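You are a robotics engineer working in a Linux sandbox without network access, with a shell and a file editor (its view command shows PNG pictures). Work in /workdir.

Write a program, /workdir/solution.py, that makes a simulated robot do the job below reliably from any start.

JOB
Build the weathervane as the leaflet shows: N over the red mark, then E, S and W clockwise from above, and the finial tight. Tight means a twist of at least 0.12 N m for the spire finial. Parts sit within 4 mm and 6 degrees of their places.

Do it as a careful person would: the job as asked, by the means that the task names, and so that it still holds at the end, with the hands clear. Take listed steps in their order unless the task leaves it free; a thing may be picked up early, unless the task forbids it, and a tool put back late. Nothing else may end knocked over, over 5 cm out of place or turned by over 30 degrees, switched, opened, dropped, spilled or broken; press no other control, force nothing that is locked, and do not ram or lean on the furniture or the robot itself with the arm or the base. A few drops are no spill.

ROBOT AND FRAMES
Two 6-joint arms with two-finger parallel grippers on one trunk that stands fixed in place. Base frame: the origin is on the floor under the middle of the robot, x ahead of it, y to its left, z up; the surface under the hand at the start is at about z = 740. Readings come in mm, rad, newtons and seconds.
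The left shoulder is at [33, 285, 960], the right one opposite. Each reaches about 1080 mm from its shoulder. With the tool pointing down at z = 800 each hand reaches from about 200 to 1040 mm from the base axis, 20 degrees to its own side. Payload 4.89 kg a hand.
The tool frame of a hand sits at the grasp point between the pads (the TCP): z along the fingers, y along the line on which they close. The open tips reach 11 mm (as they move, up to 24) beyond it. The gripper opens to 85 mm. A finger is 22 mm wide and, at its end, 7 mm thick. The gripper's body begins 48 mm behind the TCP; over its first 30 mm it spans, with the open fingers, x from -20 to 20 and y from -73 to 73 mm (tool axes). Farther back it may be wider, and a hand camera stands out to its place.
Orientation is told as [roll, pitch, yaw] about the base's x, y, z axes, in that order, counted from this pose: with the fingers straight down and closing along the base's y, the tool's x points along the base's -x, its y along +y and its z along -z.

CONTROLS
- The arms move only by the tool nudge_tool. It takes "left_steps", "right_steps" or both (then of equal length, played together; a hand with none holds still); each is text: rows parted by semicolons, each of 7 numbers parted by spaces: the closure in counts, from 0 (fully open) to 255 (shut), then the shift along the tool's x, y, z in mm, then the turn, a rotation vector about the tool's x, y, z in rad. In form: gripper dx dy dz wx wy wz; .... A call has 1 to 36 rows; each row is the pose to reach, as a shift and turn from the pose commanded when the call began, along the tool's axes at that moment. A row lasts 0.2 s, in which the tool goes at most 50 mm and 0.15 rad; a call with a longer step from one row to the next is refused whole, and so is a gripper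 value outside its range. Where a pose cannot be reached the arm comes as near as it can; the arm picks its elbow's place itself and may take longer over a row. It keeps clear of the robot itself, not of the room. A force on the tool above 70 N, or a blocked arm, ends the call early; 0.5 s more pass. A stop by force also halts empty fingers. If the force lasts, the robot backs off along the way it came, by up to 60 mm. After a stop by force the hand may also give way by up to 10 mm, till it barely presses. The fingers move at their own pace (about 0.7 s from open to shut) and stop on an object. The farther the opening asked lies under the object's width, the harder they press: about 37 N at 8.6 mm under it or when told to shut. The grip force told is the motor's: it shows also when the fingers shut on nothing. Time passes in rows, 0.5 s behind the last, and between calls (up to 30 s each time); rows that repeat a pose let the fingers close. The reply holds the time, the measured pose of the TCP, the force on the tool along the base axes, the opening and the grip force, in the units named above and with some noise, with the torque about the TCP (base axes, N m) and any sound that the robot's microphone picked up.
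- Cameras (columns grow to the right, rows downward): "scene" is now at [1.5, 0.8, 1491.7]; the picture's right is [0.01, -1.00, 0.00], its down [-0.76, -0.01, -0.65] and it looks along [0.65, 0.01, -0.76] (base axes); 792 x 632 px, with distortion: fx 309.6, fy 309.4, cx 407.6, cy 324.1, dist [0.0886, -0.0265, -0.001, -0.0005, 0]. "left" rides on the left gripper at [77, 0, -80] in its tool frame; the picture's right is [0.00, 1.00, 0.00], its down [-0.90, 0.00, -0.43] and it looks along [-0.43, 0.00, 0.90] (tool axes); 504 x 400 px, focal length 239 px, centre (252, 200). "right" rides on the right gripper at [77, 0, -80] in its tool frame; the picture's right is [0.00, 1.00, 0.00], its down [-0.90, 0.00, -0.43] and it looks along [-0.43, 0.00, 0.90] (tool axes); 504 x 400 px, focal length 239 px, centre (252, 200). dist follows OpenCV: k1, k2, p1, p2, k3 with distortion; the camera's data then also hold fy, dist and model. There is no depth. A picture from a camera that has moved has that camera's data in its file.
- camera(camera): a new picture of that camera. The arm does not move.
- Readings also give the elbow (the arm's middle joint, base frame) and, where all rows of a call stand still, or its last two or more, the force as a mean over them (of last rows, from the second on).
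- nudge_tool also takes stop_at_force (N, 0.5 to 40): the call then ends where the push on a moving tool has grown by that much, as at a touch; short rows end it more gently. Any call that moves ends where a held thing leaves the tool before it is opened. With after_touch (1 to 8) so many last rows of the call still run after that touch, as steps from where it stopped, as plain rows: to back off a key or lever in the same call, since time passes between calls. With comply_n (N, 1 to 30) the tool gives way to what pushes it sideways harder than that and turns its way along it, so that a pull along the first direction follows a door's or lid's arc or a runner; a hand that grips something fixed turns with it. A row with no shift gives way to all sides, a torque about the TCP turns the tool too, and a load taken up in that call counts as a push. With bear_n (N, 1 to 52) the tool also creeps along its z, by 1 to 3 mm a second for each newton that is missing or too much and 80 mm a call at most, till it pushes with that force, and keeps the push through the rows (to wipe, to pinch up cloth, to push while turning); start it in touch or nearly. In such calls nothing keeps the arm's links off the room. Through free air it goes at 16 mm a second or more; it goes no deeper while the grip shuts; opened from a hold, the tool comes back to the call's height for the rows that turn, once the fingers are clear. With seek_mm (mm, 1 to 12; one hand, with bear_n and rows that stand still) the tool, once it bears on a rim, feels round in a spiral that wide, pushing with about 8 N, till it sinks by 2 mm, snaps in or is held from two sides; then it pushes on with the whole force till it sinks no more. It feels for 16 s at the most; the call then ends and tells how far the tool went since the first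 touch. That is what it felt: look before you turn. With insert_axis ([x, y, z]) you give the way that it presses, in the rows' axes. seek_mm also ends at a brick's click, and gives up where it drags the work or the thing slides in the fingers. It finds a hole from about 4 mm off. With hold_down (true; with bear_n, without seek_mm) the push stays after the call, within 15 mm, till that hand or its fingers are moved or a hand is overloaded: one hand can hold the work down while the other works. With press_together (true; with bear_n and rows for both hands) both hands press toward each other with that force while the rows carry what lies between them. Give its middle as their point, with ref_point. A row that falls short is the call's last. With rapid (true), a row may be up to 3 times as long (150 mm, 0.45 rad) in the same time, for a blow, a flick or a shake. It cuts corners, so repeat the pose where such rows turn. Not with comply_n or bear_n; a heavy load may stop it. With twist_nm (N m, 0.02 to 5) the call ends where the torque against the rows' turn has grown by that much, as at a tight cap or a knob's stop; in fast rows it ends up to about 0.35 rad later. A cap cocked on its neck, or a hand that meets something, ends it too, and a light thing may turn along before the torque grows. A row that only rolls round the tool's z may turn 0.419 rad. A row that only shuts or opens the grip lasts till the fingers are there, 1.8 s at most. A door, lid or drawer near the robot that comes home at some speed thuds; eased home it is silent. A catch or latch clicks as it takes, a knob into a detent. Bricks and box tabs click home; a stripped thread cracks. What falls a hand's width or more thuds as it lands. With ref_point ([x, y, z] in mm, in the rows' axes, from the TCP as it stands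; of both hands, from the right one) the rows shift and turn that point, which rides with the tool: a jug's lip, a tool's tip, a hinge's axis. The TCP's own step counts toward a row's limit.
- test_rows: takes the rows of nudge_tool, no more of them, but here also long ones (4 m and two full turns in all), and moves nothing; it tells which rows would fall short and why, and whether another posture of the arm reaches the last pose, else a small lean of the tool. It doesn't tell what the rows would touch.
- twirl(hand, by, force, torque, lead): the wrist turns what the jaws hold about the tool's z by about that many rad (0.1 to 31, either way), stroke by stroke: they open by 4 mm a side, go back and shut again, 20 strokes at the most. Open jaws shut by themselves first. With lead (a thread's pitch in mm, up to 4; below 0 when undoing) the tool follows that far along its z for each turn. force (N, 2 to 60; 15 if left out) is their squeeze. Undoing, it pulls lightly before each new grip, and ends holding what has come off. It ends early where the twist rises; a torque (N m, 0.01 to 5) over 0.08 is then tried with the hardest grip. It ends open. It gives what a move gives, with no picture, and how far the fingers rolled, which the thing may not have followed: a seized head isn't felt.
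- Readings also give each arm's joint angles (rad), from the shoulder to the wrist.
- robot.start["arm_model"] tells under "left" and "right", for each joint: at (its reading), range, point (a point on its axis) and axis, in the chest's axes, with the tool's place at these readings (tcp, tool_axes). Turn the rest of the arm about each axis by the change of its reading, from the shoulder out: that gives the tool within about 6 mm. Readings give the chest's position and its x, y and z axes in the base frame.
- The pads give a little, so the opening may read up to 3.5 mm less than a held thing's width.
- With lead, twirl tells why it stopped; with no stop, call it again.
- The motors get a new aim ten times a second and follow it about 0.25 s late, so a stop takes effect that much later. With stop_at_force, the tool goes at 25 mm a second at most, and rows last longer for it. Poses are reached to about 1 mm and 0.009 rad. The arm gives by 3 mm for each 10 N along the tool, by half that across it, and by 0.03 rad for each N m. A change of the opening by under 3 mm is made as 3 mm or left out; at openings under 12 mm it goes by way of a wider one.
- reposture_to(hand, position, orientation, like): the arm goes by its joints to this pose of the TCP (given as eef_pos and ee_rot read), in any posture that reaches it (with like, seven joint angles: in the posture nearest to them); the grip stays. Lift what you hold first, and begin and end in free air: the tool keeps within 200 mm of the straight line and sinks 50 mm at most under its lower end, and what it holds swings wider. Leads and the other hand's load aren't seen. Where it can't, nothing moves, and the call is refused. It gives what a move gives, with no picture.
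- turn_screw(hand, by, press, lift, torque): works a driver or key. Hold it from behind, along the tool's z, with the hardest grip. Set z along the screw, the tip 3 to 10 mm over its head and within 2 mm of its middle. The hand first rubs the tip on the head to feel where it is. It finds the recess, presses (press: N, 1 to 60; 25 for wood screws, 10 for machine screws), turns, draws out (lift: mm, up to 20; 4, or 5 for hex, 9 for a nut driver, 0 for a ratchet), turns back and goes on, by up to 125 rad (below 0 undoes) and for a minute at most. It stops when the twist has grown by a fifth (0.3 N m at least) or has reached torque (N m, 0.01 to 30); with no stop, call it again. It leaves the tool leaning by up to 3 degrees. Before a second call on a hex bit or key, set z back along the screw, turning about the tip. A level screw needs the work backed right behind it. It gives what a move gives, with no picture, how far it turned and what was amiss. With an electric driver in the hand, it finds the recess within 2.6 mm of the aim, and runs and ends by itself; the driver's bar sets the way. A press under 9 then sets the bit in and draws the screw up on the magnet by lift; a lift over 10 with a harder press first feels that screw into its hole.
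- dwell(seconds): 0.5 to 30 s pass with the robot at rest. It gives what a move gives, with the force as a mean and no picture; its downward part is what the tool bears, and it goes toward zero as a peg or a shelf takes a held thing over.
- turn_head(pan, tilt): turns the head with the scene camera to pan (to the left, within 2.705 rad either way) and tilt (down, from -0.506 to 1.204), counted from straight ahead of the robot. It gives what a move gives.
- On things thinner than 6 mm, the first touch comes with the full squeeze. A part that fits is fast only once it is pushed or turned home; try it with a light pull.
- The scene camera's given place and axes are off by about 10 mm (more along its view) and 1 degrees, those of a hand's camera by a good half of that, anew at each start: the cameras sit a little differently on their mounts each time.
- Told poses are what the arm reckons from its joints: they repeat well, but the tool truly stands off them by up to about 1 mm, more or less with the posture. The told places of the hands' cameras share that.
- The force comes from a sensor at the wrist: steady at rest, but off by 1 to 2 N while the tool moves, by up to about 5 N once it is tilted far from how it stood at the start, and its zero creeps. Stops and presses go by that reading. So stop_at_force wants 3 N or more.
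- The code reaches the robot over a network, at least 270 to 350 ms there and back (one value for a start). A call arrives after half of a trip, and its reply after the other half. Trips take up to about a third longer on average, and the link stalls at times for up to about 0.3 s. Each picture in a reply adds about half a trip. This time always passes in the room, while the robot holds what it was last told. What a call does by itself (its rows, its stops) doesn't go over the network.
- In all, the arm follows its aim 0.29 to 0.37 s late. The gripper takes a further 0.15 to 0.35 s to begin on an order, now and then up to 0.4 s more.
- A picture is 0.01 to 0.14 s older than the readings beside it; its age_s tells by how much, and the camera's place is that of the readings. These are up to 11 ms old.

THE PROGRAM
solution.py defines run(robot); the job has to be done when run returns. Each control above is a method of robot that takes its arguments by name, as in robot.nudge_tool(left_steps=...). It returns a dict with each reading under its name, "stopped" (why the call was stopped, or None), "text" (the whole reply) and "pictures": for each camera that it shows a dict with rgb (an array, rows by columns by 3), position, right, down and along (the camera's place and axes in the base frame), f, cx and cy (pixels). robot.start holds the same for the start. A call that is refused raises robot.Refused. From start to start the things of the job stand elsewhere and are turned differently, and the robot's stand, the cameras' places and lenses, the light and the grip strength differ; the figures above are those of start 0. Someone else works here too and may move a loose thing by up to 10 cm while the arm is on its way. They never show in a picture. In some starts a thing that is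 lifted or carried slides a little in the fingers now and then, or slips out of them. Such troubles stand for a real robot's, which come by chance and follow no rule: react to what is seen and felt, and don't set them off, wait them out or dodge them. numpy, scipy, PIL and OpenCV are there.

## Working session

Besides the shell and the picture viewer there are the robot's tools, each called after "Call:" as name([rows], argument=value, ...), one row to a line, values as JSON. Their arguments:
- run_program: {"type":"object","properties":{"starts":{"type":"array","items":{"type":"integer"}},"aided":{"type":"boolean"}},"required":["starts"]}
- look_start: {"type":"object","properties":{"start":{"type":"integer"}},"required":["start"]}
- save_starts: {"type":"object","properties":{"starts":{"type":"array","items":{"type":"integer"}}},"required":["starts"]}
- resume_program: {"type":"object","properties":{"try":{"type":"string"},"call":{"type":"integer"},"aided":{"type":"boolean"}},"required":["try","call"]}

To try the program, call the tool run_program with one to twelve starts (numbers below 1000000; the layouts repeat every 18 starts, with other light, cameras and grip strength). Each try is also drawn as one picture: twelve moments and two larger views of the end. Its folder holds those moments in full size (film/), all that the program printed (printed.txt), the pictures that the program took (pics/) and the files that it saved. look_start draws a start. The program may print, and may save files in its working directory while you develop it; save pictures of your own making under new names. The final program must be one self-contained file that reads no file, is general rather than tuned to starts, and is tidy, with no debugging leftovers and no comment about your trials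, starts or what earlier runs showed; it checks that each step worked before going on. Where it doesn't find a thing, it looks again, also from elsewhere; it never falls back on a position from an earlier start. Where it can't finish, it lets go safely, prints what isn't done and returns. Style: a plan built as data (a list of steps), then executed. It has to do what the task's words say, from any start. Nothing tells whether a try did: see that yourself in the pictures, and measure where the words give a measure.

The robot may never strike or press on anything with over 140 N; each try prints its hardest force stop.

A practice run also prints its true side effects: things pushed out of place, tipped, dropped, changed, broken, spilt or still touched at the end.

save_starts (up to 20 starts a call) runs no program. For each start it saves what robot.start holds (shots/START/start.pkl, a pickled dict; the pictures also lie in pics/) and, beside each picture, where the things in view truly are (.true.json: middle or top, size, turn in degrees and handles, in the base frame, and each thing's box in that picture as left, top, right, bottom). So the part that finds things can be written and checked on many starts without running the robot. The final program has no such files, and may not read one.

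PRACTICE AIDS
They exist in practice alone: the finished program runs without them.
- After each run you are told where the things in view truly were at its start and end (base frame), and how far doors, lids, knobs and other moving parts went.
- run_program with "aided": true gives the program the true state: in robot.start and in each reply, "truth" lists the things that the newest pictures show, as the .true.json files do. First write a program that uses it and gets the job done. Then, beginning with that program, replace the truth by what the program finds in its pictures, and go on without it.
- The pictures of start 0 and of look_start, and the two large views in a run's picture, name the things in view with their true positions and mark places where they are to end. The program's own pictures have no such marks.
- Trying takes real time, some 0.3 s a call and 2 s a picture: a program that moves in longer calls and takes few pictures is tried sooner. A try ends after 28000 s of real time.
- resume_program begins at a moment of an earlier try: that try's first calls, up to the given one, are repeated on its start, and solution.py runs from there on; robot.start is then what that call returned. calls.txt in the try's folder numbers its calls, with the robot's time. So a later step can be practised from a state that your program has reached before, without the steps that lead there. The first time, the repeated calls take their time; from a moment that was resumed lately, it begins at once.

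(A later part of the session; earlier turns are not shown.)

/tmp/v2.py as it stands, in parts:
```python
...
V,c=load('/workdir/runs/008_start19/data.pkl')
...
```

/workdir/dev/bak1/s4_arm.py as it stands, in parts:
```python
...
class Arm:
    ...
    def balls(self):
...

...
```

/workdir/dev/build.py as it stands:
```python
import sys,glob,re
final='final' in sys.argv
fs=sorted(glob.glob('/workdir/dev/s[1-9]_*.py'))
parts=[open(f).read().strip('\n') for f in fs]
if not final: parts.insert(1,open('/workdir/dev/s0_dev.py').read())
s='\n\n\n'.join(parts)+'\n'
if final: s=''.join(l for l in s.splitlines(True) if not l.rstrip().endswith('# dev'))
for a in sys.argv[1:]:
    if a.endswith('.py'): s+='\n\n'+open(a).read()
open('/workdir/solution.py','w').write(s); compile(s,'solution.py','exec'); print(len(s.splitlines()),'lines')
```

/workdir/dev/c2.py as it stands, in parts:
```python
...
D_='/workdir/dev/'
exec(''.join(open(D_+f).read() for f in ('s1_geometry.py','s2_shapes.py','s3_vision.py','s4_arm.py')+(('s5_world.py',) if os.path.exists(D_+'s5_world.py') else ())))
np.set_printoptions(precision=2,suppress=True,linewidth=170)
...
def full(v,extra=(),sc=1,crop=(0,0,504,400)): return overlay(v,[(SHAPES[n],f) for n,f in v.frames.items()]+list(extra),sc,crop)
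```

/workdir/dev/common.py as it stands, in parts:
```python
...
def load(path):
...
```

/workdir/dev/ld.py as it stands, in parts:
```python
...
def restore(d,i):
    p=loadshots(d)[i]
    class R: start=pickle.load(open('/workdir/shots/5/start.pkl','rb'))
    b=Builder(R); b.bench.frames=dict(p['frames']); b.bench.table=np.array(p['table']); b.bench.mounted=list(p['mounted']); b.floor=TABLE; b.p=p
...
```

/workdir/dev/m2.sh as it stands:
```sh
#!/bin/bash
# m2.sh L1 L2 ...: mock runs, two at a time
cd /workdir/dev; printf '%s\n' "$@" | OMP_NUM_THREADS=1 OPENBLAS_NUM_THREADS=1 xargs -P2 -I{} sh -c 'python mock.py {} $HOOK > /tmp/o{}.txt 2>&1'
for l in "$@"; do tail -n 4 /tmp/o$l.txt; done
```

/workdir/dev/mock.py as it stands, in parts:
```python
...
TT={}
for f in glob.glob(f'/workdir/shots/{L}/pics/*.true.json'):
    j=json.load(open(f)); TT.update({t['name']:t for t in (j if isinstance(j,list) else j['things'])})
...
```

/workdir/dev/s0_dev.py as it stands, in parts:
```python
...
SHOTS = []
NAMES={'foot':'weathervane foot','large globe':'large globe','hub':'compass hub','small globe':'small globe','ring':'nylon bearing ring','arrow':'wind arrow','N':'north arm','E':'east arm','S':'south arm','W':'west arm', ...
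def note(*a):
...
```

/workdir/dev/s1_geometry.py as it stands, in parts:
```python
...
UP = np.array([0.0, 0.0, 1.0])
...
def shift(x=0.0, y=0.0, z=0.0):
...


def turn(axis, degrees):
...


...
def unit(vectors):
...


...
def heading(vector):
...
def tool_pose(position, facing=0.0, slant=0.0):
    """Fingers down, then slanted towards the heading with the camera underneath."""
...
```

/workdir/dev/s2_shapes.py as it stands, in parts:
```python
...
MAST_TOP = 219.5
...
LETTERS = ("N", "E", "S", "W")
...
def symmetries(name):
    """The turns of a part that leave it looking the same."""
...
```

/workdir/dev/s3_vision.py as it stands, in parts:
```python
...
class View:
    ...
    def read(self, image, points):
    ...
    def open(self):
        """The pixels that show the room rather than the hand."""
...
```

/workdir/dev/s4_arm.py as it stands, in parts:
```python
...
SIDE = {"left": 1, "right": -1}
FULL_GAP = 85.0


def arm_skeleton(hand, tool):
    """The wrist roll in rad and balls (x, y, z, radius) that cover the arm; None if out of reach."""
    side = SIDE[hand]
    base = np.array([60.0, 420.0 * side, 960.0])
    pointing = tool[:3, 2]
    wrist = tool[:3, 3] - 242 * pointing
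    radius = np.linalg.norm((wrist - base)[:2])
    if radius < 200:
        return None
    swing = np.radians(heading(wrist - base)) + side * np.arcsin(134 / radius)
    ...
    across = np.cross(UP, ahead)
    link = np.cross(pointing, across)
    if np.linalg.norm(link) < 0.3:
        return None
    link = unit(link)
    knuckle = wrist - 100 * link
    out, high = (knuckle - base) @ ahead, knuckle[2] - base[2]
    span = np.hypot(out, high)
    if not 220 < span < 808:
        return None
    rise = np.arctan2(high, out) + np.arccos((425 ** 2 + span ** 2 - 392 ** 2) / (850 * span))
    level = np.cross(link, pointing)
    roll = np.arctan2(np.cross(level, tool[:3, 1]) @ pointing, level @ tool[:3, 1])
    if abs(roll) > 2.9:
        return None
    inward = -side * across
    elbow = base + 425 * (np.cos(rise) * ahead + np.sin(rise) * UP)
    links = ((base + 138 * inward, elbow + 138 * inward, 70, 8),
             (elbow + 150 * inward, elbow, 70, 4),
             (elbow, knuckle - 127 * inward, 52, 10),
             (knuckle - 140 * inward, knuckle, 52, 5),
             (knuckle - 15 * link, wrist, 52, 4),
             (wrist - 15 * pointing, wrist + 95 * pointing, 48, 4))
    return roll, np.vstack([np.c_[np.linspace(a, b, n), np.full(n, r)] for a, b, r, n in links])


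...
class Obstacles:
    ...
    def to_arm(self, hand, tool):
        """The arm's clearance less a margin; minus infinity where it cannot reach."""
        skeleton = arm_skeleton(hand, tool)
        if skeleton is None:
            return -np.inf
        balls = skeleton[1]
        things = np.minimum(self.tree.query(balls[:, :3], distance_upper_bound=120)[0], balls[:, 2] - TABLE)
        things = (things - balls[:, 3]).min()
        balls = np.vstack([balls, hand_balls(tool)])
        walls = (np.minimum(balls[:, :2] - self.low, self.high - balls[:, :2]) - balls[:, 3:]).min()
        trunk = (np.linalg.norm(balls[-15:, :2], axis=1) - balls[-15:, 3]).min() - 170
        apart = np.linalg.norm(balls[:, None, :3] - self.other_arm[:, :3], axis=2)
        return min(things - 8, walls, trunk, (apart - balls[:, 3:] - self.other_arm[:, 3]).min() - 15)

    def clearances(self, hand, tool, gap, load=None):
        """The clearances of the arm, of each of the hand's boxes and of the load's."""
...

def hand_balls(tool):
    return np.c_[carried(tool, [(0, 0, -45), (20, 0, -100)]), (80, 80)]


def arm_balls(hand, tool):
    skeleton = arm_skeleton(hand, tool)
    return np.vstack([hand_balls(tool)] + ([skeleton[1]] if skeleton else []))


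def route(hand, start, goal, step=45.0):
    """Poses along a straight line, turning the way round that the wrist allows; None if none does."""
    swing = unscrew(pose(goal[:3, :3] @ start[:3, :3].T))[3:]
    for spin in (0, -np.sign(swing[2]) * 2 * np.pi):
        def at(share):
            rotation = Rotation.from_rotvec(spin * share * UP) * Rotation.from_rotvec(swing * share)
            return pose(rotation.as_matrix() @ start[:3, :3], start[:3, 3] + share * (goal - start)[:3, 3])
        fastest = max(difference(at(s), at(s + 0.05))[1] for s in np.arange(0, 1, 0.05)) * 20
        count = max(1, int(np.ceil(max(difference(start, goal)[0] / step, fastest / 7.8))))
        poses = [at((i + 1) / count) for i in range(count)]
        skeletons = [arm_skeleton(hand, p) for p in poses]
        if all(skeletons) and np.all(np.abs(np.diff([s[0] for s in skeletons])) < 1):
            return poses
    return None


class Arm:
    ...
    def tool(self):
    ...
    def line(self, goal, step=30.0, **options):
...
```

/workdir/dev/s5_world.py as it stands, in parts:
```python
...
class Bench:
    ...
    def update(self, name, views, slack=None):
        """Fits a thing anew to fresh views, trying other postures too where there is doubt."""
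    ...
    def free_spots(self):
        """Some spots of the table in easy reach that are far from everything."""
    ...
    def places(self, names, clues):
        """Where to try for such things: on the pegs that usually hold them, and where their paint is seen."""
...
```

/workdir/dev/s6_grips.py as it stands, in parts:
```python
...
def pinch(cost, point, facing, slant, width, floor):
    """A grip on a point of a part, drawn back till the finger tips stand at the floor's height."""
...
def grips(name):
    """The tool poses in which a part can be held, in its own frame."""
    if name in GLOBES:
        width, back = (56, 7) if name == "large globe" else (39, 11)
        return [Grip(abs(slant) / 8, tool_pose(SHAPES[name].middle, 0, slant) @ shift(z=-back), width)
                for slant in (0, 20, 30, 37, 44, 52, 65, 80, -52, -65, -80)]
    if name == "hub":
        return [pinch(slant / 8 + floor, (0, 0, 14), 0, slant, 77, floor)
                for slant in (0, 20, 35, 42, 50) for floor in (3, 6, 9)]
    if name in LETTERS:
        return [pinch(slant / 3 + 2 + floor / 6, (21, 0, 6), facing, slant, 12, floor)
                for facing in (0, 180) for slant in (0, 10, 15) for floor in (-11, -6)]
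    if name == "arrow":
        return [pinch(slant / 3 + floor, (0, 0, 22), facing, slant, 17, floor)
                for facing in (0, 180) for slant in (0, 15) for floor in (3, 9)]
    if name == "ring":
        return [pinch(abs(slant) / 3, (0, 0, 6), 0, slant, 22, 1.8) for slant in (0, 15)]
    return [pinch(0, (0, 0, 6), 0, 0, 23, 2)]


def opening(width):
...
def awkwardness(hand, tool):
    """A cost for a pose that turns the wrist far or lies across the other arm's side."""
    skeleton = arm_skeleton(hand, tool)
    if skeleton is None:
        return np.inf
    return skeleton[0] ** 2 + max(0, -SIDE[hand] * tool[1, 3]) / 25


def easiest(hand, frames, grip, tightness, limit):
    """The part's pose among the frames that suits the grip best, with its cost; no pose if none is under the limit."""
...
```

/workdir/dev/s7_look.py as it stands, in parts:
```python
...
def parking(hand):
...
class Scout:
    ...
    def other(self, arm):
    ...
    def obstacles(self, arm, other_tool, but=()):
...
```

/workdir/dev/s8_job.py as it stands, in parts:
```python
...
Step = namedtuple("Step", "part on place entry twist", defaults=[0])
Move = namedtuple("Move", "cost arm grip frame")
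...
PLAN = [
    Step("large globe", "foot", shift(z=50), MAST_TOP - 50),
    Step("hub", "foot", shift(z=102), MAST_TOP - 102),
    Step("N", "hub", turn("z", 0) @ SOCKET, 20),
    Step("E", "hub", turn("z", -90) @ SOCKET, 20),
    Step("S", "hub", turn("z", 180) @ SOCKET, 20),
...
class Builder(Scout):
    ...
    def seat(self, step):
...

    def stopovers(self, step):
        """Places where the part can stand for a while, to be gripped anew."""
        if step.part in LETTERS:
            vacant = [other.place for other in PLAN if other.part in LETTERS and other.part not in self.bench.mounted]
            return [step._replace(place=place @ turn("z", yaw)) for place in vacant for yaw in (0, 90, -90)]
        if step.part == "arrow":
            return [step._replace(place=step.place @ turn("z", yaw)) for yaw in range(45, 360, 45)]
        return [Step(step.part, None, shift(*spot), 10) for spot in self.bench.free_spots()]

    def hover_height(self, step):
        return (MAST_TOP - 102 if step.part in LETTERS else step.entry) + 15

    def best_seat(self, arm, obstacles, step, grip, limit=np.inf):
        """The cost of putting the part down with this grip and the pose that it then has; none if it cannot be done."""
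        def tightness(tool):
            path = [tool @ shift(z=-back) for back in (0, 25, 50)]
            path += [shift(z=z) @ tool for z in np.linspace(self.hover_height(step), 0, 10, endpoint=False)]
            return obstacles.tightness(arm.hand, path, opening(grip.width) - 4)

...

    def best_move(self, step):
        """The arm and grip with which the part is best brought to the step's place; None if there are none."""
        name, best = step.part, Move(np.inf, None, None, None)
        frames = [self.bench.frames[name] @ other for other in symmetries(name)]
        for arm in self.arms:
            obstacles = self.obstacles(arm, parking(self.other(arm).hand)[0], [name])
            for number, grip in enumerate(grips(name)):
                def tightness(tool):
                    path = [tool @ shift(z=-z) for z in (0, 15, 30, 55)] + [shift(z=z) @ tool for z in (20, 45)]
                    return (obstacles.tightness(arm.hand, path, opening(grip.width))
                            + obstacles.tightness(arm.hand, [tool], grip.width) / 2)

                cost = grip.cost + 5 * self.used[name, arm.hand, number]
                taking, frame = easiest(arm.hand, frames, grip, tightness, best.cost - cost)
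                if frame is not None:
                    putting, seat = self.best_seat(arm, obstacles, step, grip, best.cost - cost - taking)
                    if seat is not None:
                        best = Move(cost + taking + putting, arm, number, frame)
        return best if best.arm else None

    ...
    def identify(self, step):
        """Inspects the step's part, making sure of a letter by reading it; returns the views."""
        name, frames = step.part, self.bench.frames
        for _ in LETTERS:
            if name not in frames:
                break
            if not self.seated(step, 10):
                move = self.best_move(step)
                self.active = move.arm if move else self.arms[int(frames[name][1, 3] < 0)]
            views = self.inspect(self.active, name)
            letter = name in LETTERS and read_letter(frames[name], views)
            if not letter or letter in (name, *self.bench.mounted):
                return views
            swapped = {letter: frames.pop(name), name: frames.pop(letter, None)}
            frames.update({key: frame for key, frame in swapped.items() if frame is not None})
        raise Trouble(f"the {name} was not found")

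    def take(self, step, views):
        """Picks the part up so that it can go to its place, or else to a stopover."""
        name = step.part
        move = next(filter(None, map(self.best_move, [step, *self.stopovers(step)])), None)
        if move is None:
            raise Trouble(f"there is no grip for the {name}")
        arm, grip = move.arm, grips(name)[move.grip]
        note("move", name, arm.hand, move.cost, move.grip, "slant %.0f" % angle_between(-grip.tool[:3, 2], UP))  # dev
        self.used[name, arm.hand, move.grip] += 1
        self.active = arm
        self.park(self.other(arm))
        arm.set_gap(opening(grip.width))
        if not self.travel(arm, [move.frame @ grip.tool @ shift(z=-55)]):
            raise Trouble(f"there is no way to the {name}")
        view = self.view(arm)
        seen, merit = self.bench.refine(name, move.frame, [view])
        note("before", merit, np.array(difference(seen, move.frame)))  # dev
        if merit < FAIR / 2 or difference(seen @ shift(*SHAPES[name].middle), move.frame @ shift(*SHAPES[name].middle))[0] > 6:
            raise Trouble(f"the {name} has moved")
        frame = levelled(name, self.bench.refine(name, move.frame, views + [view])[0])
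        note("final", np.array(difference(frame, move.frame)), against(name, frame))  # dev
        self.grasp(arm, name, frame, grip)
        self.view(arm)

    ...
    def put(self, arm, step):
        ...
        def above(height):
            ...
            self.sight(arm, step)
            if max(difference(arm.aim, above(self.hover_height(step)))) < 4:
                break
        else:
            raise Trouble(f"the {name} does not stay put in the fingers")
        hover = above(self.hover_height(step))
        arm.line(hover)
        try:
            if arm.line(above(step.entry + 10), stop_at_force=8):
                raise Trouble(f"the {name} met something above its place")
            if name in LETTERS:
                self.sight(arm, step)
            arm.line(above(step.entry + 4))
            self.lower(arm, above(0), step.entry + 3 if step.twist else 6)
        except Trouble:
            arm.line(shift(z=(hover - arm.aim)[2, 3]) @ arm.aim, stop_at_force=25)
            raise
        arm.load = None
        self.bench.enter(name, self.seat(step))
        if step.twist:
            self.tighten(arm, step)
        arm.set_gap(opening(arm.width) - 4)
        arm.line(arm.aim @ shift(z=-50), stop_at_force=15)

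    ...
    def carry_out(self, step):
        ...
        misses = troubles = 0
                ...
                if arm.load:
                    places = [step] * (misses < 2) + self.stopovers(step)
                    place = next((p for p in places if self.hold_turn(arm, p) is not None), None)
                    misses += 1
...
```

```bash
cd /workdir/dev && cat > /tmp/t.py <<'E'
exec(open('/workdir/dev/ld.py').read())
import json
def span(hand,tool):
    side=SIDE[hand]; base=np.array([60.0,420.0*side,960.0]); pointing=tool[:3,2]; wrist=tool[:3,3]-242*pointing; radius=np.linalg.norm((wrist-base)[:2])
    swing=np.radians(heading(wrist-base))+side*np.arcsin(134/radius); ahead=np.array([np.cos(swing),np.sin(swing),0]); link=unit(np.cross(pointing,np.cross(UP,ahead))); k=wrist-100*link
    return np.hypot((k-base)@ahead,k[2]-960)
for L in range(18):
    TT={}
    for f in glob.glob(f'/workdir/shots/{L}/pics/*.true.json'):
        j=json.load(open(f)); TT.update({t['name']:t for t in (j if isinstance(j,list) else j['things'])})
    x,y=TT['weathervane foot']['centre'][:2]; fx,fy=TT['spire finial']['centre'][:2]
    print(L,x,y,[[round(span(h,tool_pose((x,y,z)))) for z in (976,985,1000)] for h in SIDE],'finial',fx,fy,[round(span(h,tool_pose((fx,fy,820)))) for h in SIDE])
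st=pickle.load(open('/workdir/shots/5/start.pkl','rb')); print(st['arm_model']['left'])
E
python /tmp/t.py
```

```text
0 608.0 -29.0 [[649, 653, 659], [616, 620, 627]] finial 744.0 -50.0 [726, 674]
1 557.0 -97.0 [[657, 661, 667], [543, 547, 554]] finial 708.0 43.0 [646, 693]
2 821.0 35.0 [[786, 789, 794], [818, 821, 826]] finial 632.0 -21.0 [618, 593]
3 835.0 34.0 [[798, 801, 806], [829, 832, 837]] finial 731.0 210.0 [599, 817]
4 586.0 67.0 [[580, 584, 591], [657, 661, 667]] finial 446.0 143.0 [370, 578]
5 469.0 27.0 [[520, 524, 532], [555, 559, 566]] finial 665.0 -14.0 [641, 625]
6 829.0 -1.0 [[809, 812, 817], [808, 811, 816]] finial 487.0 82.0 [440, 555]
7 846.0 -99.0 [[871, 874, 879], [782, 785, 790]] finial 638.0 130.0 [542, 694]
8 689.0 -16.0 [[703, 706, 712], [686, 689, 695]] finial 538.0 79.0 [483, 587]
9 536.0 -70.0 [[626, 629, 636], [541, 545, 553]] finial 612.0 -444.0 [922, 448]
10 754.0 2.0 [[745, 748, 754], [747, 750, 756]] finial 621.0 -56.0 [632, 564]
11 685.0 -17.0 [[700, 703, 709], [682, 686, 692]] finial 915.0 27.0 [838, 862]
12 689.0 57.0 [[666, 669, 675], [725, 729, 734]] finial 571.0 236.0 [438, 728]
13 462.0 -49.0 [[565, 569, 577], [502, 506, 515]] finial 578.0 -122.0 [646, 493]
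14 718.0 -81.0 [[761, 764, 770], [679, 682, 688]] finial 665.0 93.0 [584, 689]
15 655.0 97.0 [[620, 624, 630], [724, 728, 733]] finial 647.0 -41.0 [642, 595]
16 552.0 130.0 [[523, 528, 535], [677, 680, 686]] finial 684.0 -369.0 [903, 522]
17 846.0 30.0 [[809, 812, 817], [837, 839, 844]] finial 574.0 37.0 [537, 584]
{'at': [0.16162, -0.00105, 0.0, 1.70972, 1.70868, 1.5708, 0.16179], 'range': [[-2.96706, 2.96706], [-1.65806, 1.95477], [0.0, 0.0], [0.03491, 2.86234], [-1.15192, 4.76475], [-2.96706, 2.96706], [-3.05433, 3.05433]], 'point': [[60.0, 420.0, 0.0], [37.8, 283.8, 0.0], [37.8, 283.8, 0.0], [58.4, 413.2, 425.0], [441.6, 350.7, 371.2], [421.2, 225.4, 371.2], [519.9, 209.3, 271.2]], 'axis': [[0.0, 0.0, -1.0], [0.1608, 0.987, 0.0], [0.0, 0.0, 0.0], [0.1608, 0.987, 0.0], [-0.1608, -0.987, 0.0], [0.987, -0.1608, 0.0001], [-0.0001, 0.0, 1.0]], 'slides': [False, False, False, False, False, False, False], 'tcp': [519.9, 209.3, 129.1], 'tool_axes': [[-1.0, -0.0002, -0.0001], [-0.0002, 1.0, 0.0], [0.0001, 0.0, -1.0]]}
```

```bash
cd /workdir/dev && python - <<'E'
s=open('s4_arm.py').read()
s=s.replace('''FULL_GAP = 85.0
''','''FULL_GAP = 85.0
Skeleton = namedtuple("Skeleton", "roll spare balls")
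''')
s=s.replace('''"""The wrist roll in rad and balls (x, y, z, radius) that cover the arm; None if out of reach."""''','''"""The wrist roll in rad, the reach to spare and balls (x, y, z, radius) that cover the arm; None if out of reach."""''')
s=s.replace("if not 220 < span < 808:","if not 220 < span < 816.9:")
s=s.replace("    return roll, np.vstack([np.c_[np.linspace(a, b, n), np.full(n, r)] for a, b, r, n in links])","    return Skeleton(roll, 818 - span, np.vstack([np.c_[np.linspace(a, b, n), np.full(n, r)] for a, b, r, n in links]))")
s=s.replace("balls = skeleton[1]","balls = skeleton.balls").replace("[skeleton[1]]","[skeleton.balls]").replace("[s[0] for s in skeletons]","[s.roll for s in skeletons]")
s=s.replace("        return min(things - 8, walls, trunk, (apart - balls[:, 3:] - self.other_arm[:, 3]).min() - 15)","        apart = (apart - balls[:, 3:] - self.other_arm[:, 3]).min()\n        return min(things - 8, walls, trunk, apart - 15, skeleton.spare)")
s=s.replace('''def hand_balls(tool):''','''def backed(hand, tool, distance):
    """The tool drawn back along its fingers by so much, or as far as the arm reaches."""
    tools = (tool @ shift(z=-back) for back in np.linspace(distance, 0, 6))
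    return next((other for other in tools if arm_skeleton(hand, other)), tool)


def hand_balls(tool):''')
open('s4_arm.py','w').write(s)
s=open('s6_grips.py').read().replace("skeleton[0] ** 2","skeleton.roll ** 2")
s=s.replace('''        return [pinch(slant / 3 + floor, (0, 0, 22), facing, slant, 17, floor)
                for facing in (0, 180) for slant in (0, 15) for floor in (3, 9)]''','''        return [pinch(abs(slant) / 3 + floor, (0, 0, 22), facing, slant, 17, floor)
                for facing in (0, 180) for slant in (0, 15, -15) for floor in (3, 9)]''')
open('s6_grips.py','w').write(s)
s=open('s8_job.py').read()
s=s.replace("        return (MAST_TOP - 102 if step.part in LETTERS else step.entry) + 15","        return MAST_TOP - 102 + 15 if step.part in LETTERS else step.entry + (8 if step.twist else 12)")
s=s.replace("path = [tool @ shift(z=-back) for back in (0, 25, 50)]","path = [backed(arm.hand, tool, back) for back in (0, 25, 50)]")
s=s.replace("arm.line(arm.aim @ shift(z=-50), stop_at_force=15)","arm.line(backed(arm.hand, arm.aim, 50), stop_at_force=15)")
s=s.replace("above(step.entry + 10), stop","above(step.entry + 8), stop")
s=s.replace('''    def best_move(self, step):
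        """The arm and grip with which the part is best brought to the step's place; None if there are none."""
        name, best = step.part, Move(np.inf, None, None, None)
        frames = [self.bench.frames[name] @ other for other in symmetries(name)]''','''    def best_move(self, step, start):
        """The arm and grip that best bring the part from a pose to the step's place; None if there are none."""
        name, best = step.part, Move(np.inf, None, None, None)
        frames = [start @ other for other in symmetries(name)]''')
s=s.replace("move = self.best_move(step)","move = self.best_move(step, frames[name])")
s=s.replace('''        move = next(filter(None, map(self.best_move, [step, *self.stopovers(step)])), None)
''','''        move = next(filter(None, (self.best_move(place, self.bench.frames[name]) for place in self.places(step))), None)
''')
old=s[s.index("    def stopovers("):s.index("    def hover_height")]
new='''    def places(self, step):
        """The step itself, then stopovers: places from which the part can be taken to it with a new grip."""
        yield step
        if step.part in LETTERS:
            vacant = [other.place for other in PLAN if other.part in LETTERS and other.part not in self.bench.mounted]
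            stopovers = [step._replace(place=place @ turn("z", yaw)) for place in vacant for yaw in (0, 90, -90)]
        elif step.part == "arrow":
            stopovers = [step._replace(place=step.place @ turn("z", yaw)) for yaw in range(45, 360, 45)]
        else:
            stopovers = [Step(step.part, None, shift(*spot), 10) for spot in self.bench.free_spots()]
        yield from (stopover for stopover in stopovers if self.best_move(step, self.seat(stopover)))

'''
s=s.replace(old,new)
s=s.replace('''                    places = [step] * (misses < 2) + self.stopovers(step)
''','''                    places = islice(self.places(step), int(misses > 1), None)
''')
open('s8_job.py','w').write(s)
E
python build.py && ./m2.sh 6 17 3 7 2 11; grep -h "no way\|TROUB\|slid\|STOP" /tmp/m{6,17,3,7,2,11}/log.txt
```

```text
1632 lines
6 calls 228 rows 1477 pics 90 75s off [0.1, 0.0, 0.1, 0.1, 0.2, 0.3, 0.2, 0.1, 0.1, 0.2]
17 calls 230 rows 1549 pics 88 65s off [0.1, 0.0, 0.1, 0.1, 0.2, 0.2, 0.2, 0.0, 0.2, 0.1]
  File "/workdir/dev/mock.py", line 44, in nudge_tool
    T=T0@screw(r[1:]); d,a=difference(T,s.T[h]); assert d<=50.01 and a<=8.6,(d,a); assert arm_skeleton(h,T),'reach'
                                                                                          ~~~~~~~~~~~~^^^^^
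AssertionError: reach
Fitting the small globe: there is no grip for the small globe
Fitting the small globe: there is no grip for the small globe
Not done: the small globe could not be fitted
7 calls 200 rows 1532 pics 103 99s off [0.1, 0.1, 0.2, 0.1, 0.1, 0.0, 241.7, 324.7, 373.3, 374.1]
2 calls 225 rows 1453 pics 88 56s off [0.0, 0.1, 0.2, 0.1, 0.1, 0.3, 0.3, 0.1, 0.4, 0.1]
Fitting the finial: there is no grip for the finial
Fitting the finial: there is no grip for the finial
Not done: the finial could not be fitted
11 calls 250 rows 1851 pics 111 109s off [0.0, 0.1, 0.2, 0.0, 0.0, 0.2, 0.2, 0.1, 0.1, 314.8]
[54] no way right [866.6 103.3 953.1]
[61] no way right [932.9 -38.9 953.7]
[5] no way right [867.9  30.1 993.8]
[5] no way right [852.6  13.4 993.8]
[8] no way right [852.6  46.7 993.8]
[43] no way left [956.2  43.5 952.9]
[5] no way right [856.2  34.  993.9]
[5] no way right [841.   17.4 993.9]
[8] no way right [841.   50.7 993.9]
[32] put STOPOVER [  0. -32.  20.] -90
[34] TROUBLE the part does not go home
[40] put STOPOVER [  0. -32.  20.] -90
[42]   slid 0.71 [-14.7  -0.2  -5.9  -0.   34.8   0.1]
[11] no way left [862.7 -99.  993.4]
[11] no way left [847.5 -82.4 993.4]
[14] no way left [ 847.5 -115.6  993.4]
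[61] no way left [987. 105. 834.]
[66] TROUBLE there is no grip for the small globe
[73] no way left [987.  104.8 834.1]
[78] TROUBLE there is no grip for the small globe
[85] no way left [986.9 104.9 834.2]
[90] TROUBLE there is no grip for the small globe
[97] no way left [986.8 105.  834.3]
[102] TROUBLE there is no grip for the small globe
[5] no way right [842.6  34.9 993.9]
[5] no way right [827.3  18.2 993.9]
[8] no way right [827.3  51.5 993.9]
[51] no way right [918.8  87.4 953.3]
[86] TROUBLE there is no grip for the finial
[94] TROUBLE there is no grip for the finial
[102] TROUBLE there is no grip for the finial
[110] TROUBLE there is no grip for the finial
```

```bash
cd /workdir/dev && cat > /tmp/t.py <<'E'
exec(open('/workdir/dev/ld.py').read())
b=restore('/tmp/m7',66); st=PLAN[6]; print(b.bench.table); n=st.part; f=b.bench.frames[n]; print(f, b.bench.free_spots())
for arm in b.arms:
    ob=b.obstacles(arm,parking(b.other(arm).hand)[0],[n])
    for k,g in enumerate(grips(n)):
        tt=lambda tool: ob.tightness(arm.hand,[tool @ shift(z=-z) for z in (0, 15, 30, 55)] + [shift(z=z) @ tool for z in (20, 45)],opening(g.width))
        print(arm.hand,k,'pick %.0f'%easiest(arm.hand,[f@o for o in symmetries(n)],g,tt,np.inf)[0],'put %.0f'%b.best_seat(arm,ob,st,g)[0],[round(min(999,b.best_seat(arm,ob,Step(n,None,shift(*s),10),g)[0])) for s in b.bench.free_spots()])
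E
python /tmp/t.py
```

```text
[[ 384.  -760. ]
 [1245.8  544. ]]
[[  0.7  -0.6   0.4 948. ]
 [  0.5   0.8   0.3  68. ]
 [ -0.6   0.    0.8 743. ]
 [  0.    0.    0.    1. ]] [array([580., 360., 740.]), array([ 560., -120.,  740.]), array([540.,   0., 740.]), array([700., 400., 740.])]
left 0 pick inf put inf [5, 10, 5, 999]
left 1 pick inf put inf [9, 13, 9, 9]
left 2 pick inf put 13 [11, 16, 11, 11]
left 3 pick inf put 12 [13, 17, 13, 13]
left 4 pick inf put 17 [14, 18, 14, 14]
left 5 pick inf put 33 [23, 27, 23, 23]
left 6 pick inf put inf [999, 999, 999, 999]
left 7 pick inf put inf [999, 999, 999, 999]
left 8 pick inf put 39 [14, 19, 14, 14]
left 9 pick inf put inf [16, 21, 16, 16]
left 10 pick inf put inf [999, 999, 999, 999]
right 0 pick inf put inf [999, 5, 5, 999]
right 1 pick inf put inf [23, 9, 9, 999]
right 2 pick inf put 10 [25, 11, 11, 999]
right 3 pick inf put 9 [27, 13, 13, 29]
right 4 pick inf put 15 [28, 14, 14, 30]
right 5 pick inf put 32 [37, 23, 23, 39]
right 6 pick inf put inf [999, 999, 999, 999]
right 7 pick inf put inf [999, 999, 999, 999]
right 8 pick inf put 28 [31, 14, 14, 40]
right 9 pick inf put inf [35, 16, 16, 999]
right 10 pick inf put inf [999, 999, 999, 999]
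```

```bash
cd /workdir/dev && grep "small globe" /tmp/m7/log.txt | cut -c1-160 | head; grep -A3 "^\[6[0-6]\] bore" /tmp/m7/log.txt | head -20; cat >> /tmp/t.py <<'E'
print({k:v[:3,3] for k,v in b.bench.frames.items()})
arm=b.arms[0]; ob=b.obstacles(arm,parking('right')[0],[n])
for k in (0,2,3,5,8):
    g=grips(n)[k]
    for o in symmetries(n)[:24:2]:
        t=f@o@g.tool; c=ob.clearances('left',t,51)
        if len(c)>1: print(k,t[:3,2],c.round())
E
python /tmp/t.py | tail -n +27
```

```text
[14] find ['small globe'] [0.9] ['small globe d[ 0.1  0.1 -0.1] tilt 34/0 yaw 0.0']
[61] update 1 0.87 [0.1 0.8] small globe d[ 0.1 -0.2 -0. ] tilt 34/0 yaw 0.0
[66] TROUBLE there is no grip for the small globe
[72] check 0.88 small globe d[ 0.3  0.  -0.1] tilt 33/0 yaw 0.0
[73] update 1 0.86 [0.2 0.6] small globe d[-0.  -0.   0.1] tilt 34/0 yaw 0.0
[78] TROUBLE there is no grip for the small globe
[84] check 0.88 small globe d[ 0.3  0.  -0.1] tilt 34/0 yaw 0.0
[85] update 1 0.86 [0.2 0.5] small globe d[-0.1  0.1  0.2] tilt 34/0 yaw 0.0
[90] TROUBLE there is no grip for the small globe
[96] check 0.88 small globe d[ 0.2  0.  -0.1] tilt 34/0 yaw 0.0
[61] bore 0.00 0.00
[62] bore 0.00 0.00
[63] bore 0.00 0.00
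[64] bore 0.00 0.00
[65] bore 0.00 0.00
[66] bore 0.00 0.00
[66] TROUBLE there is no grip for the small globe
[72] check 0.89 foot d[ 0. -0.  0.] tilt 0/0 yaw -0.0
[72] check 0.98 leaflet d[ 4.2 -1.3  0.2] tilt 0/0 yaw 0.0
right 9 pick inf put inf [35, 16, 16, 999]
right 10 pick inf put inf [999, 999, 999, 999]
{'foot': array([845.9, -99.1, 740. ]), 'leaflet': array([1100.3, -312.1,  740.2]), 'globe board': array([879.1, 183. , 740.1]), 'letter board': array([ 729., -405.,  740.]), 'arrow': array([966.4, 223.7, 772.2]), 'small globe': array([948.,  68., 743.]), 'finial': array([638.2, 129.9, 740.6]), 'ring': array([887.3, 192.9, 768.1]), 'large globe': array([845.9, -99.1, 790. ]), 'hub': array([845.9, -99.1, 842. ]), 'N': array([814. , -95.2, 862. ]), 'E': array([849.7, -67.4, 862.1]), 'S': array([ 877.7, -103. ,  862. ]), 'W': array([ 842.1, -130.9,  862. ])}
2 [ 0.  -0.5 -0.9] [14. 13.  4. 25. 25. 25. 25. -8. -6.  0.  0.  0. 20. 25. 25. 25. 25.]
3 [ 0.  -0.7 -0.7] [  8.   3.   0.  10.  13.   0.  20. -12. -11.   0.  -0.   0.  20.  25.  25.  25.  25.]
3 [ 0.2 -0.5 -0.8] [42. 20. 13. 25. 25. 25. 25. -8. -7.  0.  0.  0. 19. 24. 25. 25. 25.]
3 [ 0.2 -0.2 -1. ] [26. 25. 25. 25. 25. 25. 25. -1.  0. 12. 14. 20. 15. 20. 25. 25. 25.]
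5 [ 0.2  0.2 -0.9] [ 3. 25. 25. 25. 25. 13.  9.  0.  0. 21. 12. 22.  6. 11. 25. 25. 25.]
5 [ 0.2 -0.8 -0.5] [ -6.   3.   0.  10.  14.  -1.   0. -12. -12.  -4.  -8.  -9.  20.  22.  18.  23.  16.]
5 [ 0.4 -0.5 -0.7] [ 41.  17.  21.  25.  25.  17.  25. -10.  -8.   0.   0.   0.  18.  23.  25.  25.  25.]
5 [ 0.4 -0.2 -0.9] [39. 23. 25. 25. 25. 25. 25. -3.  0.  6.  8.  7. 13. 18. 25. 25. 25.]
8 [ 0.2 -0.8 -0.5] [ -6.   3.   0.  10.   2.  25.  25.  20.  22.  18.  23.  16. -12. -12.  -4.  -8.  -9.]
8 [ 0.4 -0.2 -0.9] [39. 23. 25. 25. 25. 25. 25. 13. 18. 25. 25. 25. -3.  0.  6.  8.  7.]
8 [ 0.2  0.2 -0.9] [ 3. 25. 25. 25. 21. 25. 25.  6. 11. 25. 25. 25.  0.  0. 21. 12. 22.]
```

```bash
cd /workdir/dev && wc -l s*.py && cat s1_geometry.py s2_shapes.py
```

```text
   25 s0_dev.py
   98 s1_geometry.py
  231 s2_shapes.py
  329 s3_vision.py
  259 s4_arm.py
  177 s5_world.py
   65 s6_grips.py
  161 s7_look.py
  276 s8_job.py
   19 show.py
 1640 total
"""Builds the weathervane in the leaflet's order.

Every thing on the table has a model made of convex solids. The hand cameras
are calibrated on the foot, the models are fitted to their pictures, and each
part is gripped, measured again in the fingers, lowered on to its seat by feel
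and checked there. Lengths are in mm, angles in degrees unless named otherwise,
and poses are 4 x 4 matrices.
"""
from collections import Counter, namedtuple
from functools import cached_property, lru_cache
from itertools import islice, product

import cv2
import numpy as np
from scipy.optimize import linear_sum_assignment
from scipy.spatial import ConvexHull, cKDTree
from scipy.spatial.transform import Rotation

TABLE = 740.0
UP = np.array([0.0, 0.0, 1.0])


class Trouble(Exception):
    """A step went otherwise than it should."""


# ---------------------------------------------------------------- geometry

def pose(rotation=None, position=(0, 0, 0)):
    result = np.eye(4)
    if rotation is not None:
        result[:3, :3] = rotation
    result[:3, 3] = position
    return result


def shift(x=0.0, y=0.0, z=0.0):
    return pose(None, (x, y, z))


def turn(axis, degrees):
    return pose(Rotation.from_euler(axis, degrees, degrees=True).as_matrix())


def screw(step):
    """The pose given by a shift and a rotation vector in rad."""
    return pose(Rotation.from_rotvec(step[3:]).as_matrix(), step[:3])


def unscrew(frame):
    return np.r_[frame[:3, 3], Rotation.from_matrix(frame[:3, :3]).as_rotvec()]


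def inverse(frame):
    return pose(frame[:3, :3].T, -frame[:3, :3].T @ frame[:3, 3])


def carried(frame, points):
    return np.asarray(points) @ frame[:3, :3].T + frame[:3, 3]


def unit(vectors):
    return vectors / (np.linalg.norm(vectors, axis=-1, keepdims=True) + 1e-12)


def angle_between(a, b):
    return np.degrees(np.arccos(np.clip(unit(a) @ unit(b), -1, 1)))


def wrapped(degrees, period=360):
    return (degrees + period / 2) % period - period / 2


def heading(vector):
    return np.degrees(np.arctan2(vector[1], vector[0]))


def difference(a, b):
    """How far apart two poses are, in mm and in degrees."""
    step = unscrew(inverse(a) @ b)
    return np.linalg.norm(step[:3]), np.degrees(np.linalg.norm(step[3:]))


def between(a, b, share):
    return a @ screw(share * unscrew(inverse(a) @ b))


def pointed(frame, axis):
    """The frame swung about its origin so that its z lies along the axis."""
    swing = unit(np.cross(frame[:3, 2], axis)) * np.radians(angle_between(frame[:3, 2], axis))
    return pose(Rotation.from_rotvec(swing).as_matrix() @ frame[:3, :3], frame[:3, 3])


def tool_pose(position, facing=0.0, slant=0.0):
    """Fingers down, then slanted towards the heading with the camera underneath."""
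    return shift(*position) @ turn("z", facing) @ turn("y", 180 - slant)


# ---------------------------------------------------------------- shapes

PAINTS = ("wood", "copper", "brass", "green", "red", "dark", "white", "steel", "paper", "hole")


class Solid:
    """A convex piece of one paint. The dark floor of a hole opens along `facing`."""

    def __init__(self, points, paint, facing=None):
        self.points = np.asarray(points, float)
        self.paint = paint
        self.facing = facing
        self.hull = ConvexHull(self.points)
        self.planes = np.unique(self.hull.equations.round(5), axis=0)
        self.middle = self.points.mean(0)
        self.radius = np.linalg.norm(self.points - self.middle, axis=1).max()

    def placed(self, frame):
        facing = None if self.facing is None else frame[:3, :3] @ self.facing
        return Solid(carried(frame, self.points), self.paint, facing)

    def shows(self, eye):
        return self.facing is None or unit(eye - self.middle) @ self.facing > 0.6

    def entry(self, eye, rays):
        """The distance along each unit ray to the solid; infinite where the ray misses."""
        distance = np.full(len(rays), np.inf)
        near = np.linalg.norm(np.cross(rays, self.middle - eye), axis=1) < self.radius
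        if near.any() and self.shows(eye):
            slope = rays[near] @ self.planes[:, :3].T
            cut = -(self.planes @ np.r_[eye, 1]) / np.where(slope == 0, 1e-12, slope)
            first = np.where(slope < 0, cut, 0).max(1)
            last = np.where(slope >= 0, cut, np.inf).min(1)
            sunk = 0 if self.facing is None else 6
            distance[near] = np.where(first < last, first - sunk, np.inf)
        return distance

    def holds(self, points):
        return (points @ self.planes[:, :3].T + self.planes[:, 3]).max(1) < 0

    def scatter(self, count, random):
        """Random points of the surface and their normals."""
        corners, normals = self.points[self.hull.simplices], self.hull.equations[:, :3]
        areas = np.linalg.norm(np.cross(corners[:, 1] - corners[:, 0], corners[:, 2] - corners[:, 0]), axis=1)
        if self.facing is not None:
            areas = areas * (normals @ self.facing > 0.9)
        picks = np.searchsorted(np.cumsum(areas), (np.arange(count) + 0.5) / count * areas.sum())
        return np.einsum("nk,nkj->nj", random.dirichlet((1, 1, 1), count), corners[picks]), normals[picks]

    def surface(self, spacing):
        points = []
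        for a, b, c in self.points[self.hull.simplices]:
            n = int(max(np.linalg.norm(d) for d in (a - b, b - c, c - a)) / spacing * 1.5) + 1
            u, v = np.triu_indices(n + 1)
            points.append(a + np.outer(u / n, b - c) + np.outer(v / n, c - a))
        points = np.vstack(points)
        return points[np.unique(np.floor(points / spacing), axis=0, return_index=True)[1]]


class Shape:
    """A thing's solids, with its origin at the middle of its seating face and z up."""

    def __init__(self, solids, spacing=2.5):
        self.solids = solids
        self.spacing = spacing
        self.points = np.vstack([s.points for s in solids])
        self.boxes = np.array([(s.points.min(0), s.points.max(0)) for s in solids])
        self.middle = self.boxes[0].mean(0)
        self.balls = np.array([(*s.middle, s.radius) for s in solids])

    def in_line(self, eye, rays):
        """The solids that some of the unit rays may meet."""
        towards = self.balls[:, :3] - eye
        nearest = (towards @ rays.T).max(1)
        met = (towards ** 2).sum(1) - np.maximum(nearest, 0) ** 2 < self.balls[:, 3] ** 2
        return [solid for solid, hit in zip(self.solids, met) if hit]

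    @cached_property
    def surface(self):
        return np.vstack([s.surface(self.spacing) for s in self.solids if s.facing is None])

    @cached_property
    def skin(self):
        """Outer points with their normals and paints; small solids get more than their share."""
        random = np.random.default_rng(0)
        shares = np.sqrt([s.hull.area for s in self.solids])
        rows = []
        for solid, share in zip(self.solids, shares / shares.sum()):
            points, normals = solid.scatter(int(500 * share) + 1, random)
            for other in self.solids:
                if other is not solid and solid.facing is None:
                    sunk = 0 if other.facing is None else (points - other.middle) @ other.facing
                    probes = points + 0.3 * normals if other.facing is None else (
                        points - np.outer(np.where(abs(sunk) < 3, sunk, 0), other.facing))
                    outside = ~other.holds(probes)
                    points, normals = points[outside], normals[outside]
            rows.append(np.c_[points, normals, np.full(len(points), PAINTS.index(solid.paint))])
        rows = np.vstack(rows).astype(np.float32)
        return rows[:, :3], rows[:, 3:6], rows[:, 6].astype(int)


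def box(xs, ys, zs, paint, facing=None):
    return Solid(list(product(xs, ys, zs)), paint, facing)


def square(half, zs, paint, facing=None):
    return box((-half, half), (-half, half), zs, paint, facing)


def lathe(profile, paint, facing=None, sides=24):
    """A solid of revolution about z, from (radius, height) pairs."""
    angles = np.arange(sides) * 2 * np.pi / sides
    return Solid([(r * np.cos(a), r * np.sin(a), z) for r, z in profile for a in angles], paint, facing)


def post(radius, zs, paint, facing=None):
    return lathe([(radius, z) for z in zs], paint, facing)


def rod(radius, xs, z, paint):
    return post(radius, xs, paint).placed(shift(z=z) @ turn("y", 90))


def plate(outline, half, paint):
    """An upright sheet, from the (x, z) corners of its outline."""
    return Solid([(x, y, z) for x, z in outline for y in (-half, half)], paint)


def strokes(line, width, half, paint):
    """The upright sheets that draw a polyline of (x, z) points."""
    sheets = []
    for a, b in zip(np.array(line[:-1], float), np.array(line[1:], float)):
        side = unit(b - a)[::-1] * (width / 2, -width / 2)
        sheets.append(plate([a - side, a + side, b - side, b + side], half, paint))
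    return sheets


def globe(radius, height, bore, sunk):
    rim = np.arcsin(height / 2 / radius)
    profile = [(radius * np.cos(a), height / 2 + radius * np.sin(a)) for a in np.linspace(-rim, rim, 15)]
    return Shape([lathe(profile, "copper", sides=32),
                  post(bore, (height - sunk - 0.1, height - sunk), "hole", UP),
                  post(bore, (sunk, sunk + 0.1), "hole", -UP)])


def foot_shape():
    def frustum(levels, paint):
        return Solid([(x * half, y * half, z) for half, z in levels for x in (-1, 1) for y in (-1, 1)], paint)
    mark = [(x, y, z) for x, y in ((42.5, 18.2), (42.5, -18.2), (68, 0)) for z in (14, 14.5)]
    return Shape([frustum(((40.4, 14), (12.1, 50)), "green"), Solid(mark, "red"),
                  frustum(((68.5, 0), (70, 1.5), (70, 12.4), (68.4, 14)), "dark"),
                  square(4.5, (50, 126), "steel"), post(4, (126, 210.4), "steel"),
                  lathe([(2.8, 210.4), (2.8, 218.5), (1.8, MAST_TOP)], "steel")])


def hub_shape():
    spoke = [box((11, 26), (-3.5, 3.5), (0, 13), "brass"),
             square(6.5, (0, SOCKET_TOP), "brass").placed(shift(SOCKET_OUT)),
             square(3.4, (SOCKET_TOP - 2.1, SOCKET_TOP - 2), "hole", UP).placed(shift(SOCKET_OUT))]
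    return Shape([post(12, (0, 26), "brass")]
                 + [s.placed(turn("z", a)) for a in (0, 90, 180, 270) for s in spoke])


def letter_shape(lines, paint):
    """A letter arm, with its origin at the root of the peg and x towards the letter."""
    return Shape([box((-5, 23), (-6, 6), (0, 12), "brass"), square(3, (-20, 0), "brass"),
                  box((23, 79.5), (-2.4, 2.4), (3, 9), "brass")]
                 + [s for line in lines for s in strokes(line, 5, 1.5, paint)])


def arrow_shape():
    feather = [(-x, 22.3 + side * z) for x, z in ((46, 0), (67, 14), (88, 19.5), (111.5, 16), (135, 0))
               for side in (-1, 1)]
    return Shape([post(8.5, (0, 33.3), "brass"), post(4.3, (33.2, 33.3), "hole", UP),
                  rod(3, (-71, -8), 22.3, "copper"), rod(3, (8, 87), 22.3, "copper"),
                  plate([(81, 5.8), (81, 38.8), (126, 22.3)], 2, "brass"), plate(feather, 0.7, "green")])


def board_shape(half_x, half_y, pegs):
    return Shape([box((-half_x, half_x), (-half_y, half_y), (0, 18), "wood")]
                 + [peg.placed(shift(x, y, 18)) for x, y, peg in pegs], 4.0)


MAST_TOP = 219.5
SOCKET_OUT = 32.0
SOCKET_TOP = 20.0
LETTER_SOCKETS = [(x, y) for x in (-96, 29) for y in (-75, 75)]
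RING_PEG, ARROW_PEG = (-7.5, 10), (-12.5, 95)

SHAPES = {
    "foot": foot_shape(),
    "large globe": globe(28, 52, 7.3, 3.0),
    "hub": hub_shape(),
    "N": letter_shape([[(51, 9), (51, 45), (77, 9), (77, 45)]], "red"),
    "E": letter_shape([[(51, 9), (51, 45)], [(51, 42.5), (79.5, 42.5)], [(51, 27), (74, 27)],
                       [(51, 11.5), (79.5, 11.5)]], "dark"),
    "S": letter_shape([[(78, 37.7), (72, 42.5), (56, 42.5), (51, 37), (51, 32), (56, 27), (72, 27),
                        (77, 22), (77, 17), (72, 11.5), (56, 11.5), (50, 16.3)]], "dark"),
    "W": letter_shape([[(48, 45), (55.8, 9), (64, 37), (72.2, 9), (80, 45)]], "dark"),
    "small globe": globe(19.8, 36, 5.0, 3.2),
    "ring": Shape([post(11, (0, 12), "white")]),
    "arrow": arrow_shape(),
    "finial": Shape([lathe([(11.4, 0), (11.4, 12.5), (4, 18)], "brass"),
                     lathe([(3.5, 18), (7.2, 24.5), (0.7, 44)], "brass")]),
    "globe board": board_shape(102.5, 125, [(-42, -76, post(4, (0, 20), "wood")),
                                            (66.5, -89, post(6, (0, 20), "wood")),
                                            (67, 0.5, post(4, (0, 20), "wood")),
                                            (*RING_PEG, post(5, (0, 10), "wood")),
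                                            (*ARROW_PEG, post(6, (0, 14), "wood"))]),
    "letter board": board_shape(120, 110, [(x, y, square(7.8, (0, 17.8), "wood")) for x, y in LETTER_SOCKETS]),
    "leaflet": Shape([Solid([(x, y + dy, z) for x in (-210, 210) for y, z in ((-96, 0), (38, 265))
                             for dy in (0, 3)], "paper"),
                      Solid([(x, y, z) for x in (-170, 170) for y, z in ((-88, 0), (96, 0), (22, 215))],
                            "steel")], 8.0),
}
LETTERS = ("N", "E", "S", "W")
GLOBES = ("large globe", "small globe")
ROUND = (*GLOBES, "ring", "finial")
FLAT = ("foot", "leaflet", "globe board", "letter board")
STOCK = {"globe board": [(("ring",), shift(*RING_PEG, 28)), (("arrow",), shift(*ARROW_PEG, 32))],
         "letter board": [(LETTERS, shift(x, y, 36)) for x, y in LETTER_SOCKETS]}


@lru_cache(maxsize=None)
def symmetries(name):
    """The turns of a part that leave it looking the same."""
    turns = [turn("z", yaw) for yaw in range(0, 360, 90 if name == "hub" else 15 if name in ROUND else 360)]
    if name in (*GLOBES, "ring"):
        middle = SHAPES[name].middle
        turns += [shift(*middle) @ turn("x", 180) @ shift(*-middle) @ other for other in turns]
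    return turns
```

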